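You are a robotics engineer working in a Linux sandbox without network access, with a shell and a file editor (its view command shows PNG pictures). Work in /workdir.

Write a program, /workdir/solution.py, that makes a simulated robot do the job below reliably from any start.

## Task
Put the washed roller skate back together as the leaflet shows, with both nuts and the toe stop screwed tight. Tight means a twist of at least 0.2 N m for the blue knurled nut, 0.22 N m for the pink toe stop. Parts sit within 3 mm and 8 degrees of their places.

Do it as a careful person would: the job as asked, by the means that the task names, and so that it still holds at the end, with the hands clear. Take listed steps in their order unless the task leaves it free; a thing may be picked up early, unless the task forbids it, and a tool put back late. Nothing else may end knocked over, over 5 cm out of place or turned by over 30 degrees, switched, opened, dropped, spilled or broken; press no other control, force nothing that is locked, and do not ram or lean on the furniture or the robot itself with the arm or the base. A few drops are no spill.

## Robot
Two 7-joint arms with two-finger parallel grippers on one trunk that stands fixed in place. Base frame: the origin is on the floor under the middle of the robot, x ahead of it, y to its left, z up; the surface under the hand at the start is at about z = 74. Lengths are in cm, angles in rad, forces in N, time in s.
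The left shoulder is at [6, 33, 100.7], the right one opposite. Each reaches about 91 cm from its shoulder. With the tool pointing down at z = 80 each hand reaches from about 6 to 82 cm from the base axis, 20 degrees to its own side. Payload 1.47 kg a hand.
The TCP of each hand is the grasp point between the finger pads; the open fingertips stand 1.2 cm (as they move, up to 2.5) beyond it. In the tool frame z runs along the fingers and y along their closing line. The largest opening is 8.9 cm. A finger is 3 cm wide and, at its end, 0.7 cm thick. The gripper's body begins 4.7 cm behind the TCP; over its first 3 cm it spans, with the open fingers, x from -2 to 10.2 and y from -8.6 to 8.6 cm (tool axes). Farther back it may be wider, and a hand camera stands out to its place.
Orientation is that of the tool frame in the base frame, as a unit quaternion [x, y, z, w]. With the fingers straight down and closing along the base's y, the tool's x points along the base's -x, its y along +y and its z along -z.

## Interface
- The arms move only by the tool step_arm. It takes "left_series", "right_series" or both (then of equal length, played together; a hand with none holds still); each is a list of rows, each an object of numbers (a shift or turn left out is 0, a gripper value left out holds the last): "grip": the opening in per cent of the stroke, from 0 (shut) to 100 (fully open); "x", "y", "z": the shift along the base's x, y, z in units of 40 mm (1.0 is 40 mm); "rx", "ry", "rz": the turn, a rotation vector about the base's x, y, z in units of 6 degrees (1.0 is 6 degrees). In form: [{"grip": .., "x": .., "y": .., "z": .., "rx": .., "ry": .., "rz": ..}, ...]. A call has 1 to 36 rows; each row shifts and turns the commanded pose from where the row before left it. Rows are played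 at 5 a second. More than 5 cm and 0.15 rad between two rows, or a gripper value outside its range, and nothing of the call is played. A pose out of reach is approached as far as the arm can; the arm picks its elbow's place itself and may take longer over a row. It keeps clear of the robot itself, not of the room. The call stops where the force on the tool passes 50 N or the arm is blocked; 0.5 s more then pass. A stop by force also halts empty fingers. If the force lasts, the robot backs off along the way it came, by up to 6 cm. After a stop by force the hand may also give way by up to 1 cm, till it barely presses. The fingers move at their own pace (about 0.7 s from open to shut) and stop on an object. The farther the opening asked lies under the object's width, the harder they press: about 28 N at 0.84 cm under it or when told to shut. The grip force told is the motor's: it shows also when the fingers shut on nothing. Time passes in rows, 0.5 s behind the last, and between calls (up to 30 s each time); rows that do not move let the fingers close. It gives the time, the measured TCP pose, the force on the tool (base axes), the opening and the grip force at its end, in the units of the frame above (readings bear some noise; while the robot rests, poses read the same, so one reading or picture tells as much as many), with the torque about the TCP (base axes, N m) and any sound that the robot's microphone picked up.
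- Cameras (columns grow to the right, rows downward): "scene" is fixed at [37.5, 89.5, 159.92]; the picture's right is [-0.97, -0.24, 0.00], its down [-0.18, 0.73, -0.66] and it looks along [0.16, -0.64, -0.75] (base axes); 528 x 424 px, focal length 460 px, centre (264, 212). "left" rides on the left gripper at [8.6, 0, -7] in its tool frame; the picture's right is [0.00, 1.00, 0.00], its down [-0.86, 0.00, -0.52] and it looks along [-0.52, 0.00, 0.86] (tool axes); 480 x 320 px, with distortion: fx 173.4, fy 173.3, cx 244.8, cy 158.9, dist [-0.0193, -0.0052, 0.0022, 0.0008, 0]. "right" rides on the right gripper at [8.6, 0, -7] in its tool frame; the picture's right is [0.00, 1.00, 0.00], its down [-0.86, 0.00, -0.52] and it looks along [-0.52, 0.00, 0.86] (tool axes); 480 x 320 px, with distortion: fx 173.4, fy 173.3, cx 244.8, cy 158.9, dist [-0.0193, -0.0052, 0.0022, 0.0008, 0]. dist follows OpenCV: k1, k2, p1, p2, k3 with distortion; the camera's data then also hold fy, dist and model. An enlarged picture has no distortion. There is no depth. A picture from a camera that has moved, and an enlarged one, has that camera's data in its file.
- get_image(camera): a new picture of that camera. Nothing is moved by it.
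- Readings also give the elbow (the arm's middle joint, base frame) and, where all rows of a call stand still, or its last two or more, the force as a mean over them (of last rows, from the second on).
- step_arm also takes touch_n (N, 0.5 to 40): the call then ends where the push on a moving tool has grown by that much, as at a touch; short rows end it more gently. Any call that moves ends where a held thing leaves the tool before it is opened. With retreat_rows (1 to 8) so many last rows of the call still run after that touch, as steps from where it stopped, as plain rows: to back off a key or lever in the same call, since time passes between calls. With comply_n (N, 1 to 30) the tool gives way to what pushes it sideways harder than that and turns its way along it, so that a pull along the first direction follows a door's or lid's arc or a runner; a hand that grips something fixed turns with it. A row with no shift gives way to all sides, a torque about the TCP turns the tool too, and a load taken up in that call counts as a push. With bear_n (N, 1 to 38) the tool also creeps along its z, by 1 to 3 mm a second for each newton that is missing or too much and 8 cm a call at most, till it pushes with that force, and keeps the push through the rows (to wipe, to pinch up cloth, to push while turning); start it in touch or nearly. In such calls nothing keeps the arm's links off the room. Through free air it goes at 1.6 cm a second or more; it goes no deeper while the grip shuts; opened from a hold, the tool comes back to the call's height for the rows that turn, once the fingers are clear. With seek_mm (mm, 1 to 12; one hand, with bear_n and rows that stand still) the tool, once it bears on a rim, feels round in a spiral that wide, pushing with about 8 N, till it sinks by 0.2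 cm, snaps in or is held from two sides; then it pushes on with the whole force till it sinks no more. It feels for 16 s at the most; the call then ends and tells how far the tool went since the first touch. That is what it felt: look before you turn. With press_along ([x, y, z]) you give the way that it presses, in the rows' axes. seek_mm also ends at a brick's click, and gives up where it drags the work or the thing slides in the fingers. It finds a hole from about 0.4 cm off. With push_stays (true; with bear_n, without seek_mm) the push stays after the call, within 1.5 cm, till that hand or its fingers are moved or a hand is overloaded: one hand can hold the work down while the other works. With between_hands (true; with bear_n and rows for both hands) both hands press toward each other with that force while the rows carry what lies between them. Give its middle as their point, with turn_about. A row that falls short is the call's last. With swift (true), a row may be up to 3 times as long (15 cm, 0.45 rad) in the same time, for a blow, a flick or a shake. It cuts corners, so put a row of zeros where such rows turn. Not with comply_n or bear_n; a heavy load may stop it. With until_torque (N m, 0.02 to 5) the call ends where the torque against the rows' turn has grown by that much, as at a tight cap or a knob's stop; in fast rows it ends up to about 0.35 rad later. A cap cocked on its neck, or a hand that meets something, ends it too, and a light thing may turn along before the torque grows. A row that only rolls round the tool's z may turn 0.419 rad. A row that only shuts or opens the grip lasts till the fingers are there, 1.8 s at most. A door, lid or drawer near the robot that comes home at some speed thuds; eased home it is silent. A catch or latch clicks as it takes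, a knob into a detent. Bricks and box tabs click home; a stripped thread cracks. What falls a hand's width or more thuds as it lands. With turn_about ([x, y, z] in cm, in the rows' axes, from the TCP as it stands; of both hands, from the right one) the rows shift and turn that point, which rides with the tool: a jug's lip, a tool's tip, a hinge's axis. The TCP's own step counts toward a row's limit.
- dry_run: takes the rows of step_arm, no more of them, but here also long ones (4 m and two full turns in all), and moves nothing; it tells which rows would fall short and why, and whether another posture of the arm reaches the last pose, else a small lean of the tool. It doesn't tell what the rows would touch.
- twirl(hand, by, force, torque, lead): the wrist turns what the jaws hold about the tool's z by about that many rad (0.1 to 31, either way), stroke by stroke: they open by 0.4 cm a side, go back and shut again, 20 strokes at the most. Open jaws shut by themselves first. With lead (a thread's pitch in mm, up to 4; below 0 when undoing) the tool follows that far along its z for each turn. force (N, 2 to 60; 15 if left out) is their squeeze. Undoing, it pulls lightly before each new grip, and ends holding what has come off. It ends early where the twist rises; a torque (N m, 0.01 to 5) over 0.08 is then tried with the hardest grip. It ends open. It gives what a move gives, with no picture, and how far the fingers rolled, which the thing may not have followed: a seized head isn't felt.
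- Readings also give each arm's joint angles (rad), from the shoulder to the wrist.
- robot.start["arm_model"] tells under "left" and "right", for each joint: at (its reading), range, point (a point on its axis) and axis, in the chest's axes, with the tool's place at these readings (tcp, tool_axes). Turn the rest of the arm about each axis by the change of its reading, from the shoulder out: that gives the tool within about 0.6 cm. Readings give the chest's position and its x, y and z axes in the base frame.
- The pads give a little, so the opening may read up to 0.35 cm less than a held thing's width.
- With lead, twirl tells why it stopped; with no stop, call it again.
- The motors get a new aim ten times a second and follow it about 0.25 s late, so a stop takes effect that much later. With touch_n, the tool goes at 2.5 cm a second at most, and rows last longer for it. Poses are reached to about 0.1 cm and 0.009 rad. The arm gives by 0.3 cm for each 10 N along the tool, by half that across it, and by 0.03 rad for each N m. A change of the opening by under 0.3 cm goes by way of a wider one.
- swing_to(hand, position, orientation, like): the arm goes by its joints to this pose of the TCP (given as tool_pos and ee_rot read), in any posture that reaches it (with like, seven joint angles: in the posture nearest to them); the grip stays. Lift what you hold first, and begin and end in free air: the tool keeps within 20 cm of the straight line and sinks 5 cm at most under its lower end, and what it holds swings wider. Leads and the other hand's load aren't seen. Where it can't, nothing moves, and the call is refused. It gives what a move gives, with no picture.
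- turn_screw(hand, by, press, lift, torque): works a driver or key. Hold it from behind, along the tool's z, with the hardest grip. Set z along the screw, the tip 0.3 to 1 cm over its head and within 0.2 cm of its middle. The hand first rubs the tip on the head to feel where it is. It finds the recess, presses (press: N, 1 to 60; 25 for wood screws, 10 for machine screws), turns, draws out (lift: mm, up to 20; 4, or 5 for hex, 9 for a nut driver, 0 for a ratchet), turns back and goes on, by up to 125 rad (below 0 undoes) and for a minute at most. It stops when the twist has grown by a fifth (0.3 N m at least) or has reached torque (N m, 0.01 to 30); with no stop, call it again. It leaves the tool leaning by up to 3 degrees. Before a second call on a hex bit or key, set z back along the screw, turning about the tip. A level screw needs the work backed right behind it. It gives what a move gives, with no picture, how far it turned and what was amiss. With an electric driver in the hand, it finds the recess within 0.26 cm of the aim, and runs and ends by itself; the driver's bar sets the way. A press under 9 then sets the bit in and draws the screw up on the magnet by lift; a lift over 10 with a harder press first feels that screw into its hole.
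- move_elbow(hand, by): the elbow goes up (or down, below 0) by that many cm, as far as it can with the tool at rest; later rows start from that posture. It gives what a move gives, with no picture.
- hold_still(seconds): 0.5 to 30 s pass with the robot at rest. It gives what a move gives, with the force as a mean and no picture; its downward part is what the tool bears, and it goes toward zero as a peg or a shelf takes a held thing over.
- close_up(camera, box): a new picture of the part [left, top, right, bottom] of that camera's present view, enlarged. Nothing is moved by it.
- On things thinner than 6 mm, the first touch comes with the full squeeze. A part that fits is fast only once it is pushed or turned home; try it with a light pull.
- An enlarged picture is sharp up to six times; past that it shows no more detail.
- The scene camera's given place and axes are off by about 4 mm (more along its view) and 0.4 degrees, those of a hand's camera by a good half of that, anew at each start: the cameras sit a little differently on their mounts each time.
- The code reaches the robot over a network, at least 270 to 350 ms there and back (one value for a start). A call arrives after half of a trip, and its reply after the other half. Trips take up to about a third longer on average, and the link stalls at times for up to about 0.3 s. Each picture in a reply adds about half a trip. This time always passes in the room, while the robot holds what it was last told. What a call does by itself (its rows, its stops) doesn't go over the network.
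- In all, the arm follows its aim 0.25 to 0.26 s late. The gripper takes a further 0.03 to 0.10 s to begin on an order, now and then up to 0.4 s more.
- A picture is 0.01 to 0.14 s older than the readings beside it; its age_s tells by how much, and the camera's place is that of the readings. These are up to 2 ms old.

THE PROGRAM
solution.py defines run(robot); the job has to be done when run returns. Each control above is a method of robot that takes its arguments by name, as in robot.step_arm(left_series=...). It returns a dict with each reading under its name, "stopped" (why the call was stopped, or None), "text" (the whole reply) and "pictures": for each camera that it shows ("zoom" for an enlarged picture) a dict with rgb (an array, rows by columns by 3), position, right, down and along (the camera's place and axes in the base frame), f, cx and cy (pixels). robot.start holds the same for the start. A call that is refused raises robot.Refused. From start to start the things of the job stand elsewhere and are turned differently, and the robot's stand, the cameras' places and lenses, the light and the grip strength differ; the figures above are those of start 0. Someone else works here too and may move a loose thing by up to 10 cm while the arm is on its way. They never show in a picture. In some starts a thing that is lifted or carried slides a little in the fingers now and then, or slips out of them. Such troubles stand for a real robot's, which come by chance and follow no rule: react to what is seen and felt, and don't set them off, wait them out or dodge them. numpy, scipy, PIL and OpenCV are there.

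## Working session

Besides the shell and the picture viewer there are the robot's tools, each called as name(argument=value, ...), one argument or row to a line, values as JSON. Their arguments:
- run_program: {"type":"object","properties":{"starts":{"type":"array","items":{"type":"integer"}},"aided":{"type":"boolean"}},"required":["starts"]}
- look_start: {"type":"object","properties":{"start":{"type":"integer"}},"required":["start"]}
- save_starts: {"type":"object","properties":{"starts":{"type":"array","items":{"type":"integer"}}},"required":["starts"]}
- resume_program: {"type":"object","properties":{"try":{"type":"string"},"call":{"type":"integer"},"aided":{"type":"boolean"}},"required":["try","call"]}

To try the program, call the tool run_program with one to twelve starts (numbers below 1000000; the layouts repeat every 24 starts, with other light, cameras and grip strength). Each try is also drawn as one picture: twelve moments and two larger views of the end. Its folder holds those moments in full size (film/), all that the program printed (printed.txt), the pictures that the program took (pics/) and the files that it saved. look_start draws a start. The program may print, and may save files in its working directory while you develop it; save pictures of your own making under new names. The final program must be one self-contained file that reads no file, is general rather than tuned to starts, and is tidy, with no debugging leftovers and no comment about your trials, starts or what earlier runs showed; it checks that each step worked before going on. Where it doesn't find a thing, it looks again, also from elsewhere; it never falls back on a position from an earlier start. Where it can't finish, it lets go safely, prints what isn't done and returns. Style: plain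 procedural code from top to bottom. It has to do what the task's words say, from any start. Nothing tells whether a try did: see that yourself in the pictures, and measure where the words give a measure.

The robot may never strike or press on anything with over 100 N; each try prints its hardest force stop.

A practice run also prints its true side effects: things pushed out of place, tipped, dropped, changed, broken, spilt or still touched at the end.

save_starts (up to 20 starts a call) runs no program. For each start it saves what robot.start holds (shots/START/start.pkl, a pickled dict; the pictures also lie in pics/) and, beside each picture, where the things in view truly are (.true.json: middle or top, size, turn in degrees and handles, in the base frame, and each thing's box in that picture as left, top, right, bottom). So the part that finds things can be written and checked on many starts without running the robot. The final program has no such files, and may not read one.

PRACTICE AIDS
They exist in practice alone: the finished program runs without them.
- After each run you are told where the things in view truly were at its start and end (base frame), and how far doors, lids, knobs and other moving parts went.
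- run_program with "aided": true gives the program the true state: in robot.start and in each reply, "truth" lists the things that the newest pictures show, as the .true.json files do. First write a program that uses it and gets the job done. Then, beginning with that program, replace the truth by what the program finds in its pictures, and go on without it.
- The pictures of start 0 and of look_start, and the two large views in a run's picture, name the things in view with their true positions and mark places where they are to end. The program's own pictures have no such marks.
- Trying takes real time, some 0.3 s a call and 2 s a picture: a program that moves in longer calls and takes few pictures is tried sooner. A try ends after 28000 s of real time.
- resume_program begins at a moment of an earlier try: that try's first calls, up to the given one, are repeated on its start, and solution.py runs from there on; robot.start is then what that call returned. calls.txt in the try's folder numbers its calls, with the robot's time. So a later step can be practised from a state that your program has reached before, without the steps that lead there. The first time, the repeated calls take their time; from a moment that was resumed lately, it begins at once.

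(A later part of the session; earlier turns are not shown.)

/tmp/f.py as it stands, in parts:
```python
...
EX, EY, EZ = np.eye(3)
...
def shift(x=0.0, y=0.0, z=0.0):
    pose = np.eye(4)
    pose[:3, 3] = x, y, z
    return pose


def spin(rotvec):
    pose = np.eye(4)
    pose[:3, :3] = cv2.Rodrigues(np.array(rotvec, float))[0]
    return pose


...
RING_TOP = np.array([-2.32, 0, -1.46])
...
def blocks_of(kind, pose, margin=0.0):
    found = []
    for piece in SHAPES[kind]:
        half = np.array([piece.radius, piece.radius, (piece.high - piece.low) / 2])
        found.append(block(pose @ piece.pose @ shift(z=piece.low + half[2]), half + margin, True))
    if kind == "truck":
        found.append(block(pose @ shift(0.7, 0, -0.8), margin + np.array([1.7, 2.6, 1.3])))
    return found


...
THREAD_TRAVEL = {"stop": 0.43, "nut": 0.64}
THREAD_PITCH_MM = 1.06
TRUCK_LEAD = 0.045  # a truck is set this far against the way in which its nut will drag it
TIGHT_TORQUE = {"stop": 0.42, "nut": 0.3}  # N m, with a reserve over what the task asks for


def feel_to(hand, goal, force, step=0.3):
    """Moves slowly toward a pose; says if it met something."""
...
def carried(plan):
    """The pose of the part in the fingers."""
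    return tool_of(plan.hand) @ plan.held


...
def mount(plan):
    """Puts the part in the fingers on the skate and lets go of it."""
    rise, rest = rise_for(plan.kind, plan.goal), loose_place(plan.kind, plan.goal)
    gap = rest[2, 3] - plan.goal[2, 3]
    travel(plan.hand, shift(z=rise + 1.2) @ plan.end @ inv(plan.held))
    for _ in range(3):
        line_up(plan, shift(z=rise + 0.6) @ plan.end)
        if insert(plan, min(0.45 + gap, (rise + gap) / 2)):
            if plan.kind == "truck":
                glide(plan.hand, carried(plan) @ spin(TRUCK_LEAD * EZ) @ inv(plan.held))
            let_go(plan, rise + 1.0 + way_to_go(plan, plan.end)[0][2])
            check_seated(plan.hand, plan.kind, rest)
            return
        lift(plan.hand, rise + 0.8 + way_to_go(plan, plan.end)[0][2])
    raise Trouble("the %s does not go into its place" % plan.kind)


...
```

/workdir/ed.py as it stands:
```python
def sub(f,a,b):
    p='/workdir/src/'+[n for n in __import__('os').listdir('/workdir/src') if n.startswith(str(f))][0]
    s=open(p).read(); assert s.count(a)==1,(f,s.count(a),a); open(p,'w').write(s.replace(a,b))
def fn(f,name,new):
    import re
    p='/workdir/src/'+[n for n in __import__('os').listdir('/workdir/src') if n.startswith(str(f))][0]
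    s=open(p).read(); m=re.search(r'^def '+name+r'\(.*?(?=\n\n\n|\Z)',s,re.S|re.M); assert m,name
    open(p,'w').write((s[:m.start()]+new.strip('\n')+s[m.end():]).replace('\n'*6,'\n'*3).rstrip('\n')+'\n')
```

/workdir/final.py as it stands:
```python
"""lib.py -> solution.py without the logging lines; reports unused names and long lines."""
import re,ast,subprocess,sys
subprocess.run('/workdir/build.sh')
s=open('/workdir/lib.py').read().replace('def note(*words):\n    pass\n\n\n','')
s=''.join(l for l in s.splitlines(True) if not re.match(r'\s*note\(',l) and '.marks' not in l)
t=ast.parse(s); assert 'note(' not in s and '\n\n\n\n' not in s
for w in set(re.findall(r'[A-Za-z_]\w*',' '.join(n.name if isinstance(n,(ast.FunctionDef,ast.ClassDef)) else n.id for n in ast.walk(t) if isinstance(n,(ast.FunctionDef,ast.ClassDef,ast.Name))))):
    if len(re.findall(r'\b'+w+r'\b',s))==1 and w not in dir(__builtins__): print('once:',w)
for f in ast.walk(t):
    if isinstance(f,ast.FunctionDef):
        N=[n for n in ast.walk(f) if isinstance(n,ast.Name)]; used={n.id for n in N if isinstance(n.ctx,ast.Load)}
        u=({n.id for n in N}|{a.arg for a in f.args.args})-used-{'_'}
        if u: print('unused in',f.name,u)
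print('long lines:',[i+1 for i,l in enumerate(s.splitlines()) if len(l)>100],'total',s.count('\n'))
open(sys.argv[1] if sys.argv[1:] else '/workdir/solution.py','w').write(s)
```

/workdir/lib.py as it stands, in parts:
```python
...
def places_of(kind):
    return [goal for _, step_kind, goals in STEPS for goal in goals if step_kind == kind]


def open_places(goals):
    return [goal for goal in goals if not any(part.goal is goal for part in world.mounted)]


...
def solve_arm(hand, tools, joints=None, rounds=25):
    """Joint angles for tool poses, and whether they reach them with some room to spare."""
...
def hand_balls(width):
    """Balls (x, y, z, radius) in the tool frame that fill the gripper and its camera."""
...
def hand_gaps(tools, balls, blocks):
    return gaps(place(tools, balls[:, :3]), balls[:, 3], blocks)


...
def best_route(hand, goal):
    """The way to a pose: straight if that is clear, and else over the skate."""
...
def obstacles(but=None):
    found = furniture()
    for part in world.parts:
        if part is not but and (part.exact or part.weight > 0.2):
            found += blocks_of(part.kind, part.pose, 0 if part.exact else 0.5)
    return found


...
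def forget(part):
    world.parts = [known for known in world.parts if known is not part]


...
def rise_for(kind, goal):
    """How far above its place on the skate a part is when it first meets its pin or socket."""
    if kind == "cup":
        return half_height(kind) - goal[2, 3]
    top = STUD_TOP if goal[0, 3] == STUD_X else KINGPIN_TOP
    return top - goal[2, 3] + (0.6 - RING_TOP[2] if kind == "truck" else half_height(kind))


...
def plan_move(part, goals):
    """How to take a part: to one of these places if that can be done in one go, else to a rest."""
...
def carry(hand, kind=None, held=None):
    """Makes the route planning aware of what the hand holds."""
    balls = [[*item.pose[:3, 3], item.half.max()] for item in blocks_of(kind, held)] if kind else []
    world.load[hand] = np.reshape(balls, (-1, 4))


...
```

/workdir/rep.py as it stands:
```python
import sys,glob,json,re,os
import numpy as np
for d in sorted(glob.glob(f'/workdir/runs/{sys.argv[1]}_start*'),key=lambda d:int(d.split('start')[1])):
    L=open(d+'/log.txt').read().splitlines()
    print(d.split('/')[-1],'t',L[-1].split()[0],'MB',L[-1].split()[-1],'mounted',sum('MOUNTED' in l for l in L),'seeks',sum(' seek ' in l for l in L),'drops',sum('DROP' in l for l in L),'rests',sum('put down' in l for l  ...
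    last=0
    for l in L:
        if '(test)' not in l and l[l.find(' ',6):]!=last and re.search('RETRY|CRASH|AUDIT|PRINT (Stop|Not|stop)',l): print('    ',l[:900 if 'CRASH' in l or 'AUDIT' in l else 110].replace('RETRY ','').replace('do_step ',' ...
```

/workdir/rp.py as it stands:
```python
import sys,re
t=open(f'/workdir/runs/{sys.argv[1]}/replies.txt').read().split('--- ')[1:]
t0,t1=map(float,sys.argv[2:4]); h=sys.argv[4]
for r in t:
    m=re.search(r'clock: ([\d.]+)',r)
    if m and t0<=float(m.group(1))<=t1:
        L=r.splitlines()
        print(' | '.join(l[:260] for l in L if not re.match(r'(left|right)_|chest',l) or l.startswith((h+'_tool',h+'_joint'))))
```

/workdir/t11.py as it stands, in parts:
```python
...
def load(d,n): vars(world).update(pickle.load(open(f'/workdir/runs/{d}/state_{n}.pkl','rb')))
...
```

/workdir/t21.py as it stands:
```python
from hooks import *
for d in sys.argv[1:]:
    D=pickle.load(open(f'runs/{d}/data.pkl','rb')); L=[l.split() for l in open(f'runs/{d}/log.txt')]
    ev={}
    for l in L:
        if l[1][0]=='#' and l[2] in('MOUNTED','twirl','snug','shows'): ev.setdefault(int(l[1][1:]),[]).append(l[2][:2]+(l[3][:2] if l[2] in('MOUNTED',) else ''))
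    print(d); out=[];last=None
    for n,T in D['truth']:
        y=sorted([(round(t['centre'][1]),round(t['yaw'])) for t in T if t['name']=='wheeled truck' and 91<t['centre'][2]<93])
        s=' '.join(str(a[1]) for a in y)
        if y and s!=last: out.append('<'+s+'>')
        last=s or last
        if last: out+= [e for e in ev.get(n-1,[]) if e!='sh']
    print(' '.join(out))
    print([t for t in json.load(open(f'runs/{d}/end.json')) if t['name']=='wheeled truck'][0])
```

run_program(
  starts=[35,27,12,17,19,22],
  aided=true,
)

```text
start 35: the program ran to its end; ended at 1965 s after 685 calls; force stops 0; side effects: none; picture: runs/032_start35/film.png
truly, at the start (base frame, cm): brass washer middle [53.5, -8.7, 76.0], turned -90.0 degrees; brass washer middle [53.5, -14.9, 76.0], turned -90.0 degrees; brass washer middle [53.5, -21.1, 76.0], turned -90.0 degrees; brass washer middle [53.5, -27.3, 76.0], turned -90.0 degrees; brass washer middle [61.0, -8.7, 76.0], turned -90.0 degrees; pivot cup middle [44.3, 9.8, 74.9], turned 97.0 degrees; yellow barrel cushion middle [66.1, -32.9, 74.6], turned -34.0 degrees; red cone cushion middle [66.7, 0.9, 74.5], turned -30.0 degrees; wheeled truck middle [38.4, 19.1, 76.6], turned 111.0 degrees; pivot cup middle [73.6, 51.6, 74.9], turned -37.0 degrees; yellow barrel cushion middle [72.3, 9.4, 74.6], turned -134.0 degrees; red cone cushion middle [52.3, 8.9, 75.2], turned 86.0 degrees; wheeled truck middle [47.2, 33.1, 76.8], turned 92.0 degrees; blue knurled nut middle [73.5, 26.0, 74.9], turned 69.0 degrees; blue knurled nut middle [82.5, -22.0, 74.9], turned -104.0 degrees; pink toe stop middle [72.4, -15.0, 76.3], turned -47.0 degrees
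truly, at the end (base frame, cm): brass washer middle [57.9, 20.0, 89.1], turned -53.0 degrees; brass washer middle [58.0, 9.7, 89.1], turned -61.0 degrees; brass washer middle [57.9, 9.8, 92.5], turned -26.0 degrees; brass washer middle [58.0, 20.0, 92.5], turned 37.0 degrees; brass washer middle [57.9, 2.2, 89.1], turned -73.0 degrees; yellow barrel cushion middle [58.1, 9.7, 89.9], turned 44.0 degrees; red cone cushion middle [58.0, 20.0, 91.7], turned -23.0 degrees; wheeled truck middle [57.8, 8.0, 92.2], turned -91.0 degrees; yellow barrel cushion middle [57.9, 20.0, 89.9], turned -122.0 degrees; red cone cushion middle [58.0, 9.7, 91.7], turned 157.0 degrees; wheeled truck middle [58.2, 21.8, 92.2], turned 88.0 degrees; blue knurled nut middle [58.0, 19.9, 93.6], turned -56.0 degrees; blue knurled nut middle [58.0, 9.7, 93.6], turned 168.0 degrees; pink toe stop middle [58.0, 2.2, 90.7], turned -57.0 degrees

start 27: the program ran to its end; ended at 1848 s after 704 calls; force stops 0; side effects: none; picture: runs/032_start27/film.png
truly, at the start (base frame, cm): brass washer middle [41.5, -3.2, 76.0], turned -86.0 degrees; brass washer middle [41.9, -9.4, 76.0], turned -86.0 degrees; brass washer middle [42.3, -15.6, 76.0], turned -86.0 degrees; brass washer middle [42.7, -21.8, 76.0], turned -86.0 degrees; brass washer middle [49.0, -2.7, 76.0], turned -86.0 degrees; pivot cup middle [74.6, 22.4, 74.9], turned -121.0 degrees; yellow barrel cushion middle [58.0, -25.4, 75.2], turned 175.0 degrees; red cone cushion middle [40.3, 22.2, 74.5], turned -178.0 degrees; wheeled truck middle [72.5, 27.2, 76.6], turned 95.0 degrees; pivot cup middle [79.2, 52.7, 74.9], turned 16.0 degrees; yellow barrel cushion middle [53.6, 6.8, 74.6], turned -128.0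 degrees; red cone cushion middle [69.7, 17.8, 74.5], turned 177.0 degrees; wheeled truck middle [61.1, 39.1, 76.6], turned 78.0 degrees; blue knurled nut middle [64.9, 9.1, 74.9], turned 49.0 degrees; blue knurled nut middle [47.0, -11.6, 75.9], turned -76.0 degrees; pink toe stop middle [75.6, -9.6, 75.4], turned 44.0 degrees
truly, at the end (base frame, cm): brass washer middle [58.1, 19.7, 89.1], turned -54.0 degrees; brass washer middle [58.0, 30.0, 89.1], turned -38.0 degrees; brass washer middle [58.0, 19.7, 92.5], turned -129.0 degrees; brass washer middle [58.0, 29.9, 92.5], turned -130.0 degrees; brass washer middle [58.0, 12.3, 89.1], turned -52.0 degrees; pivot cup middle [58.1, 33.5, 89.1], turned -81.0 degrees; yellow barrel cushion middle [58.0, 30.0, 89.9], turned 8.0 degrees; red cone cushion middle [58.0, 19.7, 91.7], turned 127.0 degrees; wheeled truck middle [57.9, 18.0, 92.2], turned -94.0 degrees; yellow barrel cushion middle [58.0, 19.8, 89.9], turned 152.0 degrees; wheeled truck middle [58.2, 31.8, 92.2], turned 88.0 degrees; blue knurled nut middle [58.0, 29.9, 93.6], turned 28.0 degrees; blue knurled nut middle [58.0, 19.7, 93.6], turned -87.0 degrees; pink toe stop middle [58.0, 12.2, 90.7], turned 56.0 degrees

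start 12: the program ran to its end; ended at 1870 s after 693 calls; force stops 0; side effects: none; picture: runs/032_start12/film.png
truly, at the start (base frame, cm): brass washer middle [54.5, -18.3, 76.0], turned -93.0 degrees; brass washer middle [54.2, -24.5, 76.0], turned -93.0 degrees; brass washer middle [53.9, -30.7, 76.0], turned -93.0 degrees; brass washer middle [53.7, -36.9, 76.0], turned -93.0 degrees; brass washer middle [62.0, -18.6, 76.0], turned -93.0 degrees; pivot cup middle [50.5, 15.7, 74.9], turned -125.0 degrees; yellow barrel cushion middle [72.6, -39.2, 75.6], turned -106.0 degrees; red cone cushion middle [43.0, -33.5, 74.5], turned 64.0 degrees; wheeled truck middle [44.2, -1.3, 76.6], turned -166.0 degrees; pivot cup middle [72.0, 36.2, 74.9], turned 47.0 degrees; yellow barrel cushion middle [31.9, -25.6, 74.6], turned -2.0 degrees; red cone cushion middle [67.8, -15.1, 75.2], turned 53.0 degrees; wheeled truck middle [69.2, 6.6, 76.6], turned -133.0 degrees; blue knurled nut middle [69.5, -5.2, 74.9], turned -44.0 degrees; blue knurled nut middle [71.6, -29.1, 75.9], turned 34.0 degrees; pink toe stop middle [88.4, -26.9, 75.4], turned 65.0 degrees
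truly, at the end (base frame, cm): brass washer middle [58.0, -7.7, 89.1], turned -93.0 degrees; brass washer middle [58.0, 9.9, 89.1], turned -50.0 degrees; brass washer middle [58.1, -0.3, 92.5], turned -14.0 degrees; brass washer middle [58.0, 9.9, 92.5], turned -32.0 degrees; brass washer middle [58.1, -0.3, 89.1], turned -99.0 degrees; pivot cup middle [58.1, 13.5, 89.1], turned 162.0 degrees; yellow barrel cushion middle [58.0, 9.8, 89.9], turned -50.0 degrees; red cone cushion middle [58.1, -0.3, 91.7], turned 146.0 degrees; wheeled truck middle [57.9, -2.2, 92.2], turned -93.0 degrees; yellow barrel cushion middle [58.1, -0.3, 89.9], turned -13.0 degrees; red cone cushion middle [58.0, 9.9, 91.7], turned 54.0 degrees; wheeled truck middle [58.2, 11.7, 92.2], turned 88.0 degrees; blue knurled nut middle [58.0, -0.3, 93.6], turned 9.0 degrees; blue knurled nut middle [58.0, 9.9, 93.6], turned 41.0 degrees; pink toe stop middle [58.0, -7.8, 90.7], turned 93.0 degrees

start 17: the program ran to its end; ended at 1880 s after 716 calls; force stops 0; side effects: none; picture: runs/032_start17/film.png
truly, at the start (base frame, cm): brass washer middle [54.1, -3.8, 76.0], turned -93.0 degrees; brass washer middle [53.7, -10.0, 76.0], turned -93.0 degrees; brass washer middle [53.4, -16.2, 76.0], turned -93.0 degrees; brass washer middle [53.0, -22.4, 76.0], turned -93.0 degrees; brass washer middle [61.6, -4.3, 76.0], turned -93.0 degrees; pivot cup middle [46.4, 23.9, 74.9], turned -129.0 degrees; yellow barrel cushion middle [72.7, 3.0, 74.6], turned -162.0 degrees; red cone cushion middle [64.7, -34.0, 74.5], turned 98.0 degrees; wheeled truck middle [54.9, 54.1, 77.0], turned -44.0 degrees; yellow barrel cushion middle [78.9, -13.1, 74.6], turned 99.0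 degrees; red cone cushion middle [67.7, 4.1, 74.5], turned -61.0 degrees; wheeled truck middle [47.9, 33.6, 76.6], turned -101.0 degrees; blue knurled nut middle [84.2, -5.5, 74.9], turned 117.0 degrees; pink toe stop middle [31.8, -6.2, 75.4], turned 14.0 degrees; parts board middle [61.0, -13.5, 75.1], turned -93.0 degrees
truly, at the end (base frame, cm): brass washer middle [57.9, 2.1, 89.1], turned 175.0 degrees; brass washer middle [58.0, 9.7, 89.1], turned -65.0 degrees; brass washer middle [58.1, 9.8, 92.5], turned -150.0 degrees; brass washer middle [57.9, 19.9, 92.5], turned 33.0 degrees; brass washer middle [57.9, 19.9, 89.1], turned 16.0 degrees; pivot cup middle [57.9, 6.2, 89.1], turned -95.0 degrees; red cone cushion middle [58.0, 19.9, 91.7], turned 90.0 degrees; wheeled truck middle [57.9, 7.9, 92.2], turned -93.0 degrees; yellow barrel cushion middle [58.0, 19.9, 89.9], turned 124.0 degrees; red cone cushion middle [58.0, 9.7, 91.7], turned -8.0 degrees; wheeled truck middle [58.2, 21.8, 92.2], turned 89.0 degrees; blue knurled nut middle [58.0, 19.9, 93.6], turned -110.0 degrees; blue knurled nut middle [58.0, 9.7, 93.6], turned 157.0 degrees; pink toe stop middle [58.0, 2.2, 90.7], turned 21.0 degrees

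start 19: the program ran to its end; ended at 1938 s after 706 calls; force stops 0; side effects: none; picture: runs/032_start19/film.png
truly, at the start (base frame, cm): brass washer middle [51.2, -1.8, 76.0], turned -112.0 degrees; brass washer middle [48.9, -7.5, 76.0], turned -112.0 degrees; brass washer middle [46.6, -13.3, 76.0], turned -112.0 degrees; brass washer middle [44.2, -19.0, 76.0], turned -112.0 degrees; brass washer middle [58.2, -4.6, 76.0], turned -112.0 degrees; pivot cup middle [73.2, 45.9, 74.9], turned 50.0 degrees; yellow barrel cushion middle [71.1, 8.1, 74.6], turned 60.0 degrees; red cone cushion middle [81.3, -18.7, 74.5], turned -173.0 degrees; wheeled truck middle [83.9, 49.4, 76.6], turned -140.0 degrees; pivot cup middle [66.2, 27.9, 74.9], turned -1.0 degrees; yellow barrel cushion middle [80.9, -13.3, 74.6], turned 161.0 degrees; red cone cushion middle [62.5, 26.4, 74.5], turned -91.0 degrees; wheeled truck middle [42.3, 21.2, 76.6], turned -123.0 degrees; blue knurled nut middle [81.5, -27.2, 74.9], turned 159.0 degrees; blue knurled nut middle [73.4, 19.1, 74.9], turned 77.0 degrees; pink toe stop middle [69.9, -35.8, 75.4], turned -164.0 degrees
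truly, at the end (base frame, cm): brass washer middle [58.0, 2.1, 89.1], turned -112.0 degrees; brass washer middle [57.9, 9.7, 89.1], turned -90.0 degrees; brass washer middle [58.0, 9.8, 92.5], turned -174.0 degrees; brass washer middle [57.9, 19.9, 92.5], turned -153.0 degrees; brass washer middle [57.9, 19.9, 89.1], turned -17.0 degrees; yellow barrel cushion middle [58.1, 19.9, 89.9], turned 87.0 degrees; wheeled truck middle [57.9, 7.9, 92.2], turned -92.0 degrees; pivot cup middle [58.1, 23.5, 89.1], turned 71.0 degrees; yellow barrel cushion middle [58.0, 9.7, 89.9], turned -173.0 degrees; red cone cushion middle [58.0, 9.7, 91.7], turned 154.0 degrees; wheeled truck middle [58.1, 21.8, 92.2], turned 88.0 degrees; blue knurled nut middle [58.0, 9.7, 93.6], turned 94.0 degrees; blue knurled nut middle [58.0, 19.9, 93.6], turned -48.0 degrees; pink toe stop middle [58.0, 2.2, 90.7], turned -160.0 degrees

start 22: the program ran to its end; ended at 1862 s after 718 calls; force stops 0; side effects: none; picture: runs/032_start22/film.png
truly, at the start (base frame, cm): brass washer middle [56.6, -10.4, 76.0], turned -88.0 degrees; brass washer middle [56.8, -16.5, 76.0], turned -88.0 degrees; brass washer middle [57.0, -22.7, 76.0], turned -88.0 degrees; brass washer middle [57.2, -28.9, 76.0], turned -88.0 degrees; brass washer middle [64.1, -10.1, 76.0], turned -88.0 degrees; pivot cup middle [69.1, 26.9, 74.9], turned -76.0 degrees; yellow barrel cushion middle [67.4, -42.9, 74.6], turned 107.0 degrees; red cone cushion middle [48.9, -40.7, 74.5], turned 165.0 degrees; wheeled truck middle [42.3, 38.9, 76.7], turned -30.0 degrees; pivot cup middle [77.3, 43.4, 74.9], turned -131.0 degrees; yellow barrel cushion middle [51.7, 7.2, 74.6], turned -88.0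 degrees; red cone cushion middle [48.8, 3.0, 74.5], turned 174.0 degrees; wheeled truck middle [46.9, 23.0, 77.0], turned 112.0 degrees; blue knurled nut middle [76.1, 7.2, 74.9], turned -168.0 degrees; blue knurled nut middle [76.9, -0.6, 74.9], turned 93.0 degrees; pink toe stop middle [85.7, -34.7, 75.4], turned 179.0 degrees
truly, at the end (base frame, cm): brass washer middle [62.9, 14.9, 89.1], turned -29.0 degrees; brass washer middle [63.0, 4.7, 89.1], turned -69.0 degrees; brass washer middle [63.0, 4.8, 92.5], turned -140.0 degrees; brass washer middle [62.9, 14.9, 92.5], turned 42.0 degrees; brass washer middle [63.1, -2.8, 89.1], turned 45.0 degrees; yellow barrel cushion middle [63.1, 4.8, 89.9], turned 179.0 degrees; red cone cushion middle [63.0, 15.0, 91.7], turned 174.0 degrees; wheeled truck middle [62.8, 2.9, 92.2], turned -92.0 degrees; yellow barrel cushion middle [63.0, 15.0, 89.9], turned -31.0 degrees; red cone cushion middle [63.0, 4.8, 91.7], turned 137.0 degrees; wheeled truck middle [63.1, 16.6, 92.2], turned 86.0 degrees; blue knurled nut middle [63.0, 4.7, 93.6], turned 173.0 degrees; blue knurled nut middle [63.0, 14.9, 93.6], turned 56.0 degrees; pink toe stop middle [63.0, -2.8, 90.7], turned 171.0 degrees
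```

```bash
cd /workdir && python3 rep.py 032 | cut -c1-150; python3 t21.py 032_start35 032_start27 032_start22 | grep -v name; python3 turns2.py 032 | sed 's/([-0-9.]*)//g'; cat > e4.py <<'E'
from ed import *
sub(70,'''TRUCK_LEAD = 0.045  # a truck is set this far against the way in which its nut will drag it
''','')
sub(70,'''what the task asks for
''','''what the task asks for
# A nut drags its truck a little way round the kingpin, so the truck is set the other way first.
TRUCK_LEAD = shift(*RING_TOP) @ spin(0.05 * EZ) @ shift(*-RING_TOP)
''')
sub(70,'''    if kind == "truck":
        return goal @ spin(TRUCK_LEAD * EZ)
    return shift(z=THREAD_TRAVEL.get(kind, 0.0)) @ goal
''','''    return goal @ TRUCK_LEAD if kind == "truck" else shift(z=THREAD_TRAVEL.get(kind, 0.0)) @ goal
''')
sub(70,'carried(plan) @ spin(TRUCK_LEAD * EZ) @ inv','carried(plan) @ TRUCK_LEAD @ inv')
E
python3 e4.py && python3 final.py /tmp/f.py
```

```text
032_start12 t 1869 MB 317 mounted 16 seeks 6 drops 0 rests 2 search 0 twirl ['25.39', '38.19', '37.93']
032_start17 t 1879 MB 316 mounted 16 seeks 2 drops 0 rests 1 search 0 twirl ['25.27', '38.08', '39.10']
     997 #185 the arm stopped in row 28 (right hand): the held thing left the tool; the commanded pos
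032_start19 t 1937 MB 318 mounted 16 seeks 5 drops 0 rests 3 search 0 twirl ['25.39', '38.68', '39.20']
032_start22 t 1862 MB 316 mounted 16 seeks 4 drops 0 rests 2 search 0 twirl ['25.53', '37.94', '37.94']
032_start27 t 1848 MB 317 mounted 16 seeks 5 drops 0 rests 2 search 0 twirl ['25.29', '38.22', '38.19']
     1022 #189 the arm has no clear way
032_start35 t 1964 MB 317 mounted 16 seeks 7 drops 0 rests 0 search 0 twirl ['25.39', '57.06', '45.76']
     812 #154 the barrel is not seen where it was
032_start35
<92> MOtr <-89 92> MOtr MOco <-89 90> MOco MOwa MOwa tw tw <-89 89> tw <-89 88> tw tw sn sn sn sn sn sn MOnu tw tw tw <-91 88> tw sn sn sn sn sn sn
032_start27
<94> MOtr <-87 94> MOtr <-88 94> MOco MOco MOwa MOwa tw tw tw <-88 92> sn <-88 91> sn <-88 90> sn <-88 89> sn <-88 88> sn sn MOnu tw tw tw <-90 88> sn <-91 88> sn <-92 88> sn <-93 88> sn sn <-94 88> sn
032_start22
<91> MOtr <-88 91> MOtr MOco MOco MOwa MOwa tw tw tw <-88 89> sn <-88 88> sn <-88 87> sn <-88 86> sn sn sn MOnu tw tw tw <-90 86> sn <-91 86> sn <-92 86> sn sn sn sn
032_start12 stop +21 | nut +25 +28 +31 +33 +35 +37 +37 | nut +23 +30 +33 +33 +38 +38 trucks [-93, 88] skate []
032_start17 stop +22 | nut +26 +26 +31 +33 +35 +36 | nut +30 +30 +34 +34 +38 +38 trucks [-93, 89] skate []
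032_start19 stop +27 | nut +21 +27 +29 +32 +34 +34 +35 | nut +24 +28 +30 +32 +34 +35 trucks [-92, 88] skate []
032_start22 stop +24 | nut +21 +28 +30 +33 +35 +37 +37 | nut +25 +28 +28 +32 +34 +34 trucks [-92, 86] skate []
032_start27 stop +20 | nut +24 +31 +34 +36 +36 +38 +39 | nut +23 +30 +33 +35 +37 +39 trucks [-94, 88] skate []
032_start35 stop +17 | nut +22 +25 +26 +26 +27 +28 +29 | nut +26 +26 +29 +29 +30 +31 trucks [-91, 88] skate []
long lines: [] total 2058
```

```bash
cd /workdir && awk '$1>=985 && $1<=1025' runs/032_start27/log.txt | cut -c1-150 | grep "==\|PLAN\|route"; python3 rp.py 032_start27 1000 1006 left | cut -c1-200; cat > t23.py <<'E'
from t11 import *
import re
n=int(sys.argv[1]); load('032_start27',n)
part=[p for p in world.parts if p.kind=='truck'][0]; plan=plan_move(part,open_places(places_of('truck'))); h=plan.hand
forget(part); carry(h,'truck',plan.held)
T=shift(z=1)@plan.tool@shift(z=-plan.back); J=solve_arm(h,T[None])[0][0]
world.reading[h+'_tool_pos']=T[:3,3]; world.reading[h+'_ee_rot']=Rotation.from_matrix(T[:3,:3]).as_quat(); world.reading[h+'_joint angles']=J; world.reading[h+'_gripper_width']=3
r=best_route(h,shift(z=rise_for('truck',plan.goal)+1.2)@plan.end@inv(plan.held)); print(r.merit,r.clear,r.room.round(1))
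B=np.vstack([hand_balls(3),world.load[h]]); k=r.room.argmin(); print(r.poses[k][:3,3],world.load[h].round(1))
for i,b in enumerate(B):
    g=min(hand_gaps(np.array(r.poses[k:k+2]),b[None],obstacles()))
    if g<.3: print(i,b.round(1),g)
E
python3 t23.py $(awk '$1>=985 && $1<=1000' runs/032_start27/log.txt | grep "== call" | tail -1 | awk '{print $5}')
```

```text
989 #185 == call 439 truck
989 #185 PLAN truck [72.59 27.41 77.07] 19 left -20 [.00 5.33 3.33] 2.92 1.30 3.50 6.04 [58.04 17.31 92.56] 0
1004 #189 route left 32 -2.51 -0.51 0.36
1007 #189 route left 30 -2.52 -0.58 0.01
1022 #189 == call 455 truck
step_arm {'touch_n': 4} | clock: 1000.0 | left_tool_pos: [77.47, 27.83, 80.57] | left_joint angles: [0.115, 1.051, -0.089, 0.915, 0.086, 1.121, -1.475] | left joints allow a turn about the tool's z of
step_arm {} | clock: 1002.2 | left_tool_pos: [77.49, 27.84, 80.55] | left_joint angles: [0.115, 1.052, -0.089, 0.913, 0.086, 1.121, -1.475] | left joints allow a turn about the tool's z of: [1.745, -4
step_arm {} | clock: 1004.2 | left_tool_pos: [77.35, 27.91, 85.01] | left_joint angles: [0.108, 0.998, -0.084, 0.881, 0.08, 1.203, -1.475] | left joints allow a turn about the tool's z of: [1.745, -4.
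-2.445830363462652 False [ 2.4  1.7  0.4 -0.4 -0.4  0.2  1.7  3.4  3.4  3.5  4.   3.6  3.3  3.3  3.4  3.2  2.7  2.5  2.4  2.4  2.4  2.3  2.1  1.9  1.7  1.4  1.1  0.8  0.5  0.2  0.1]
[75.82 27.81 93.7 ] [[ 1.6  5.3  5.8  1.4]
 [-2.2  5.3  5.6  0.9]
 [ 0.   5.3  3.3  3.7]
 [ 0.  10.7  3.3  2.7]
 [ 0.   0.   3.3  2.7]
 [-0.9  5.3  3.8  2.6]]
51 [ 0.  10.7  3.3  2.7] -0.4458303634626519
```

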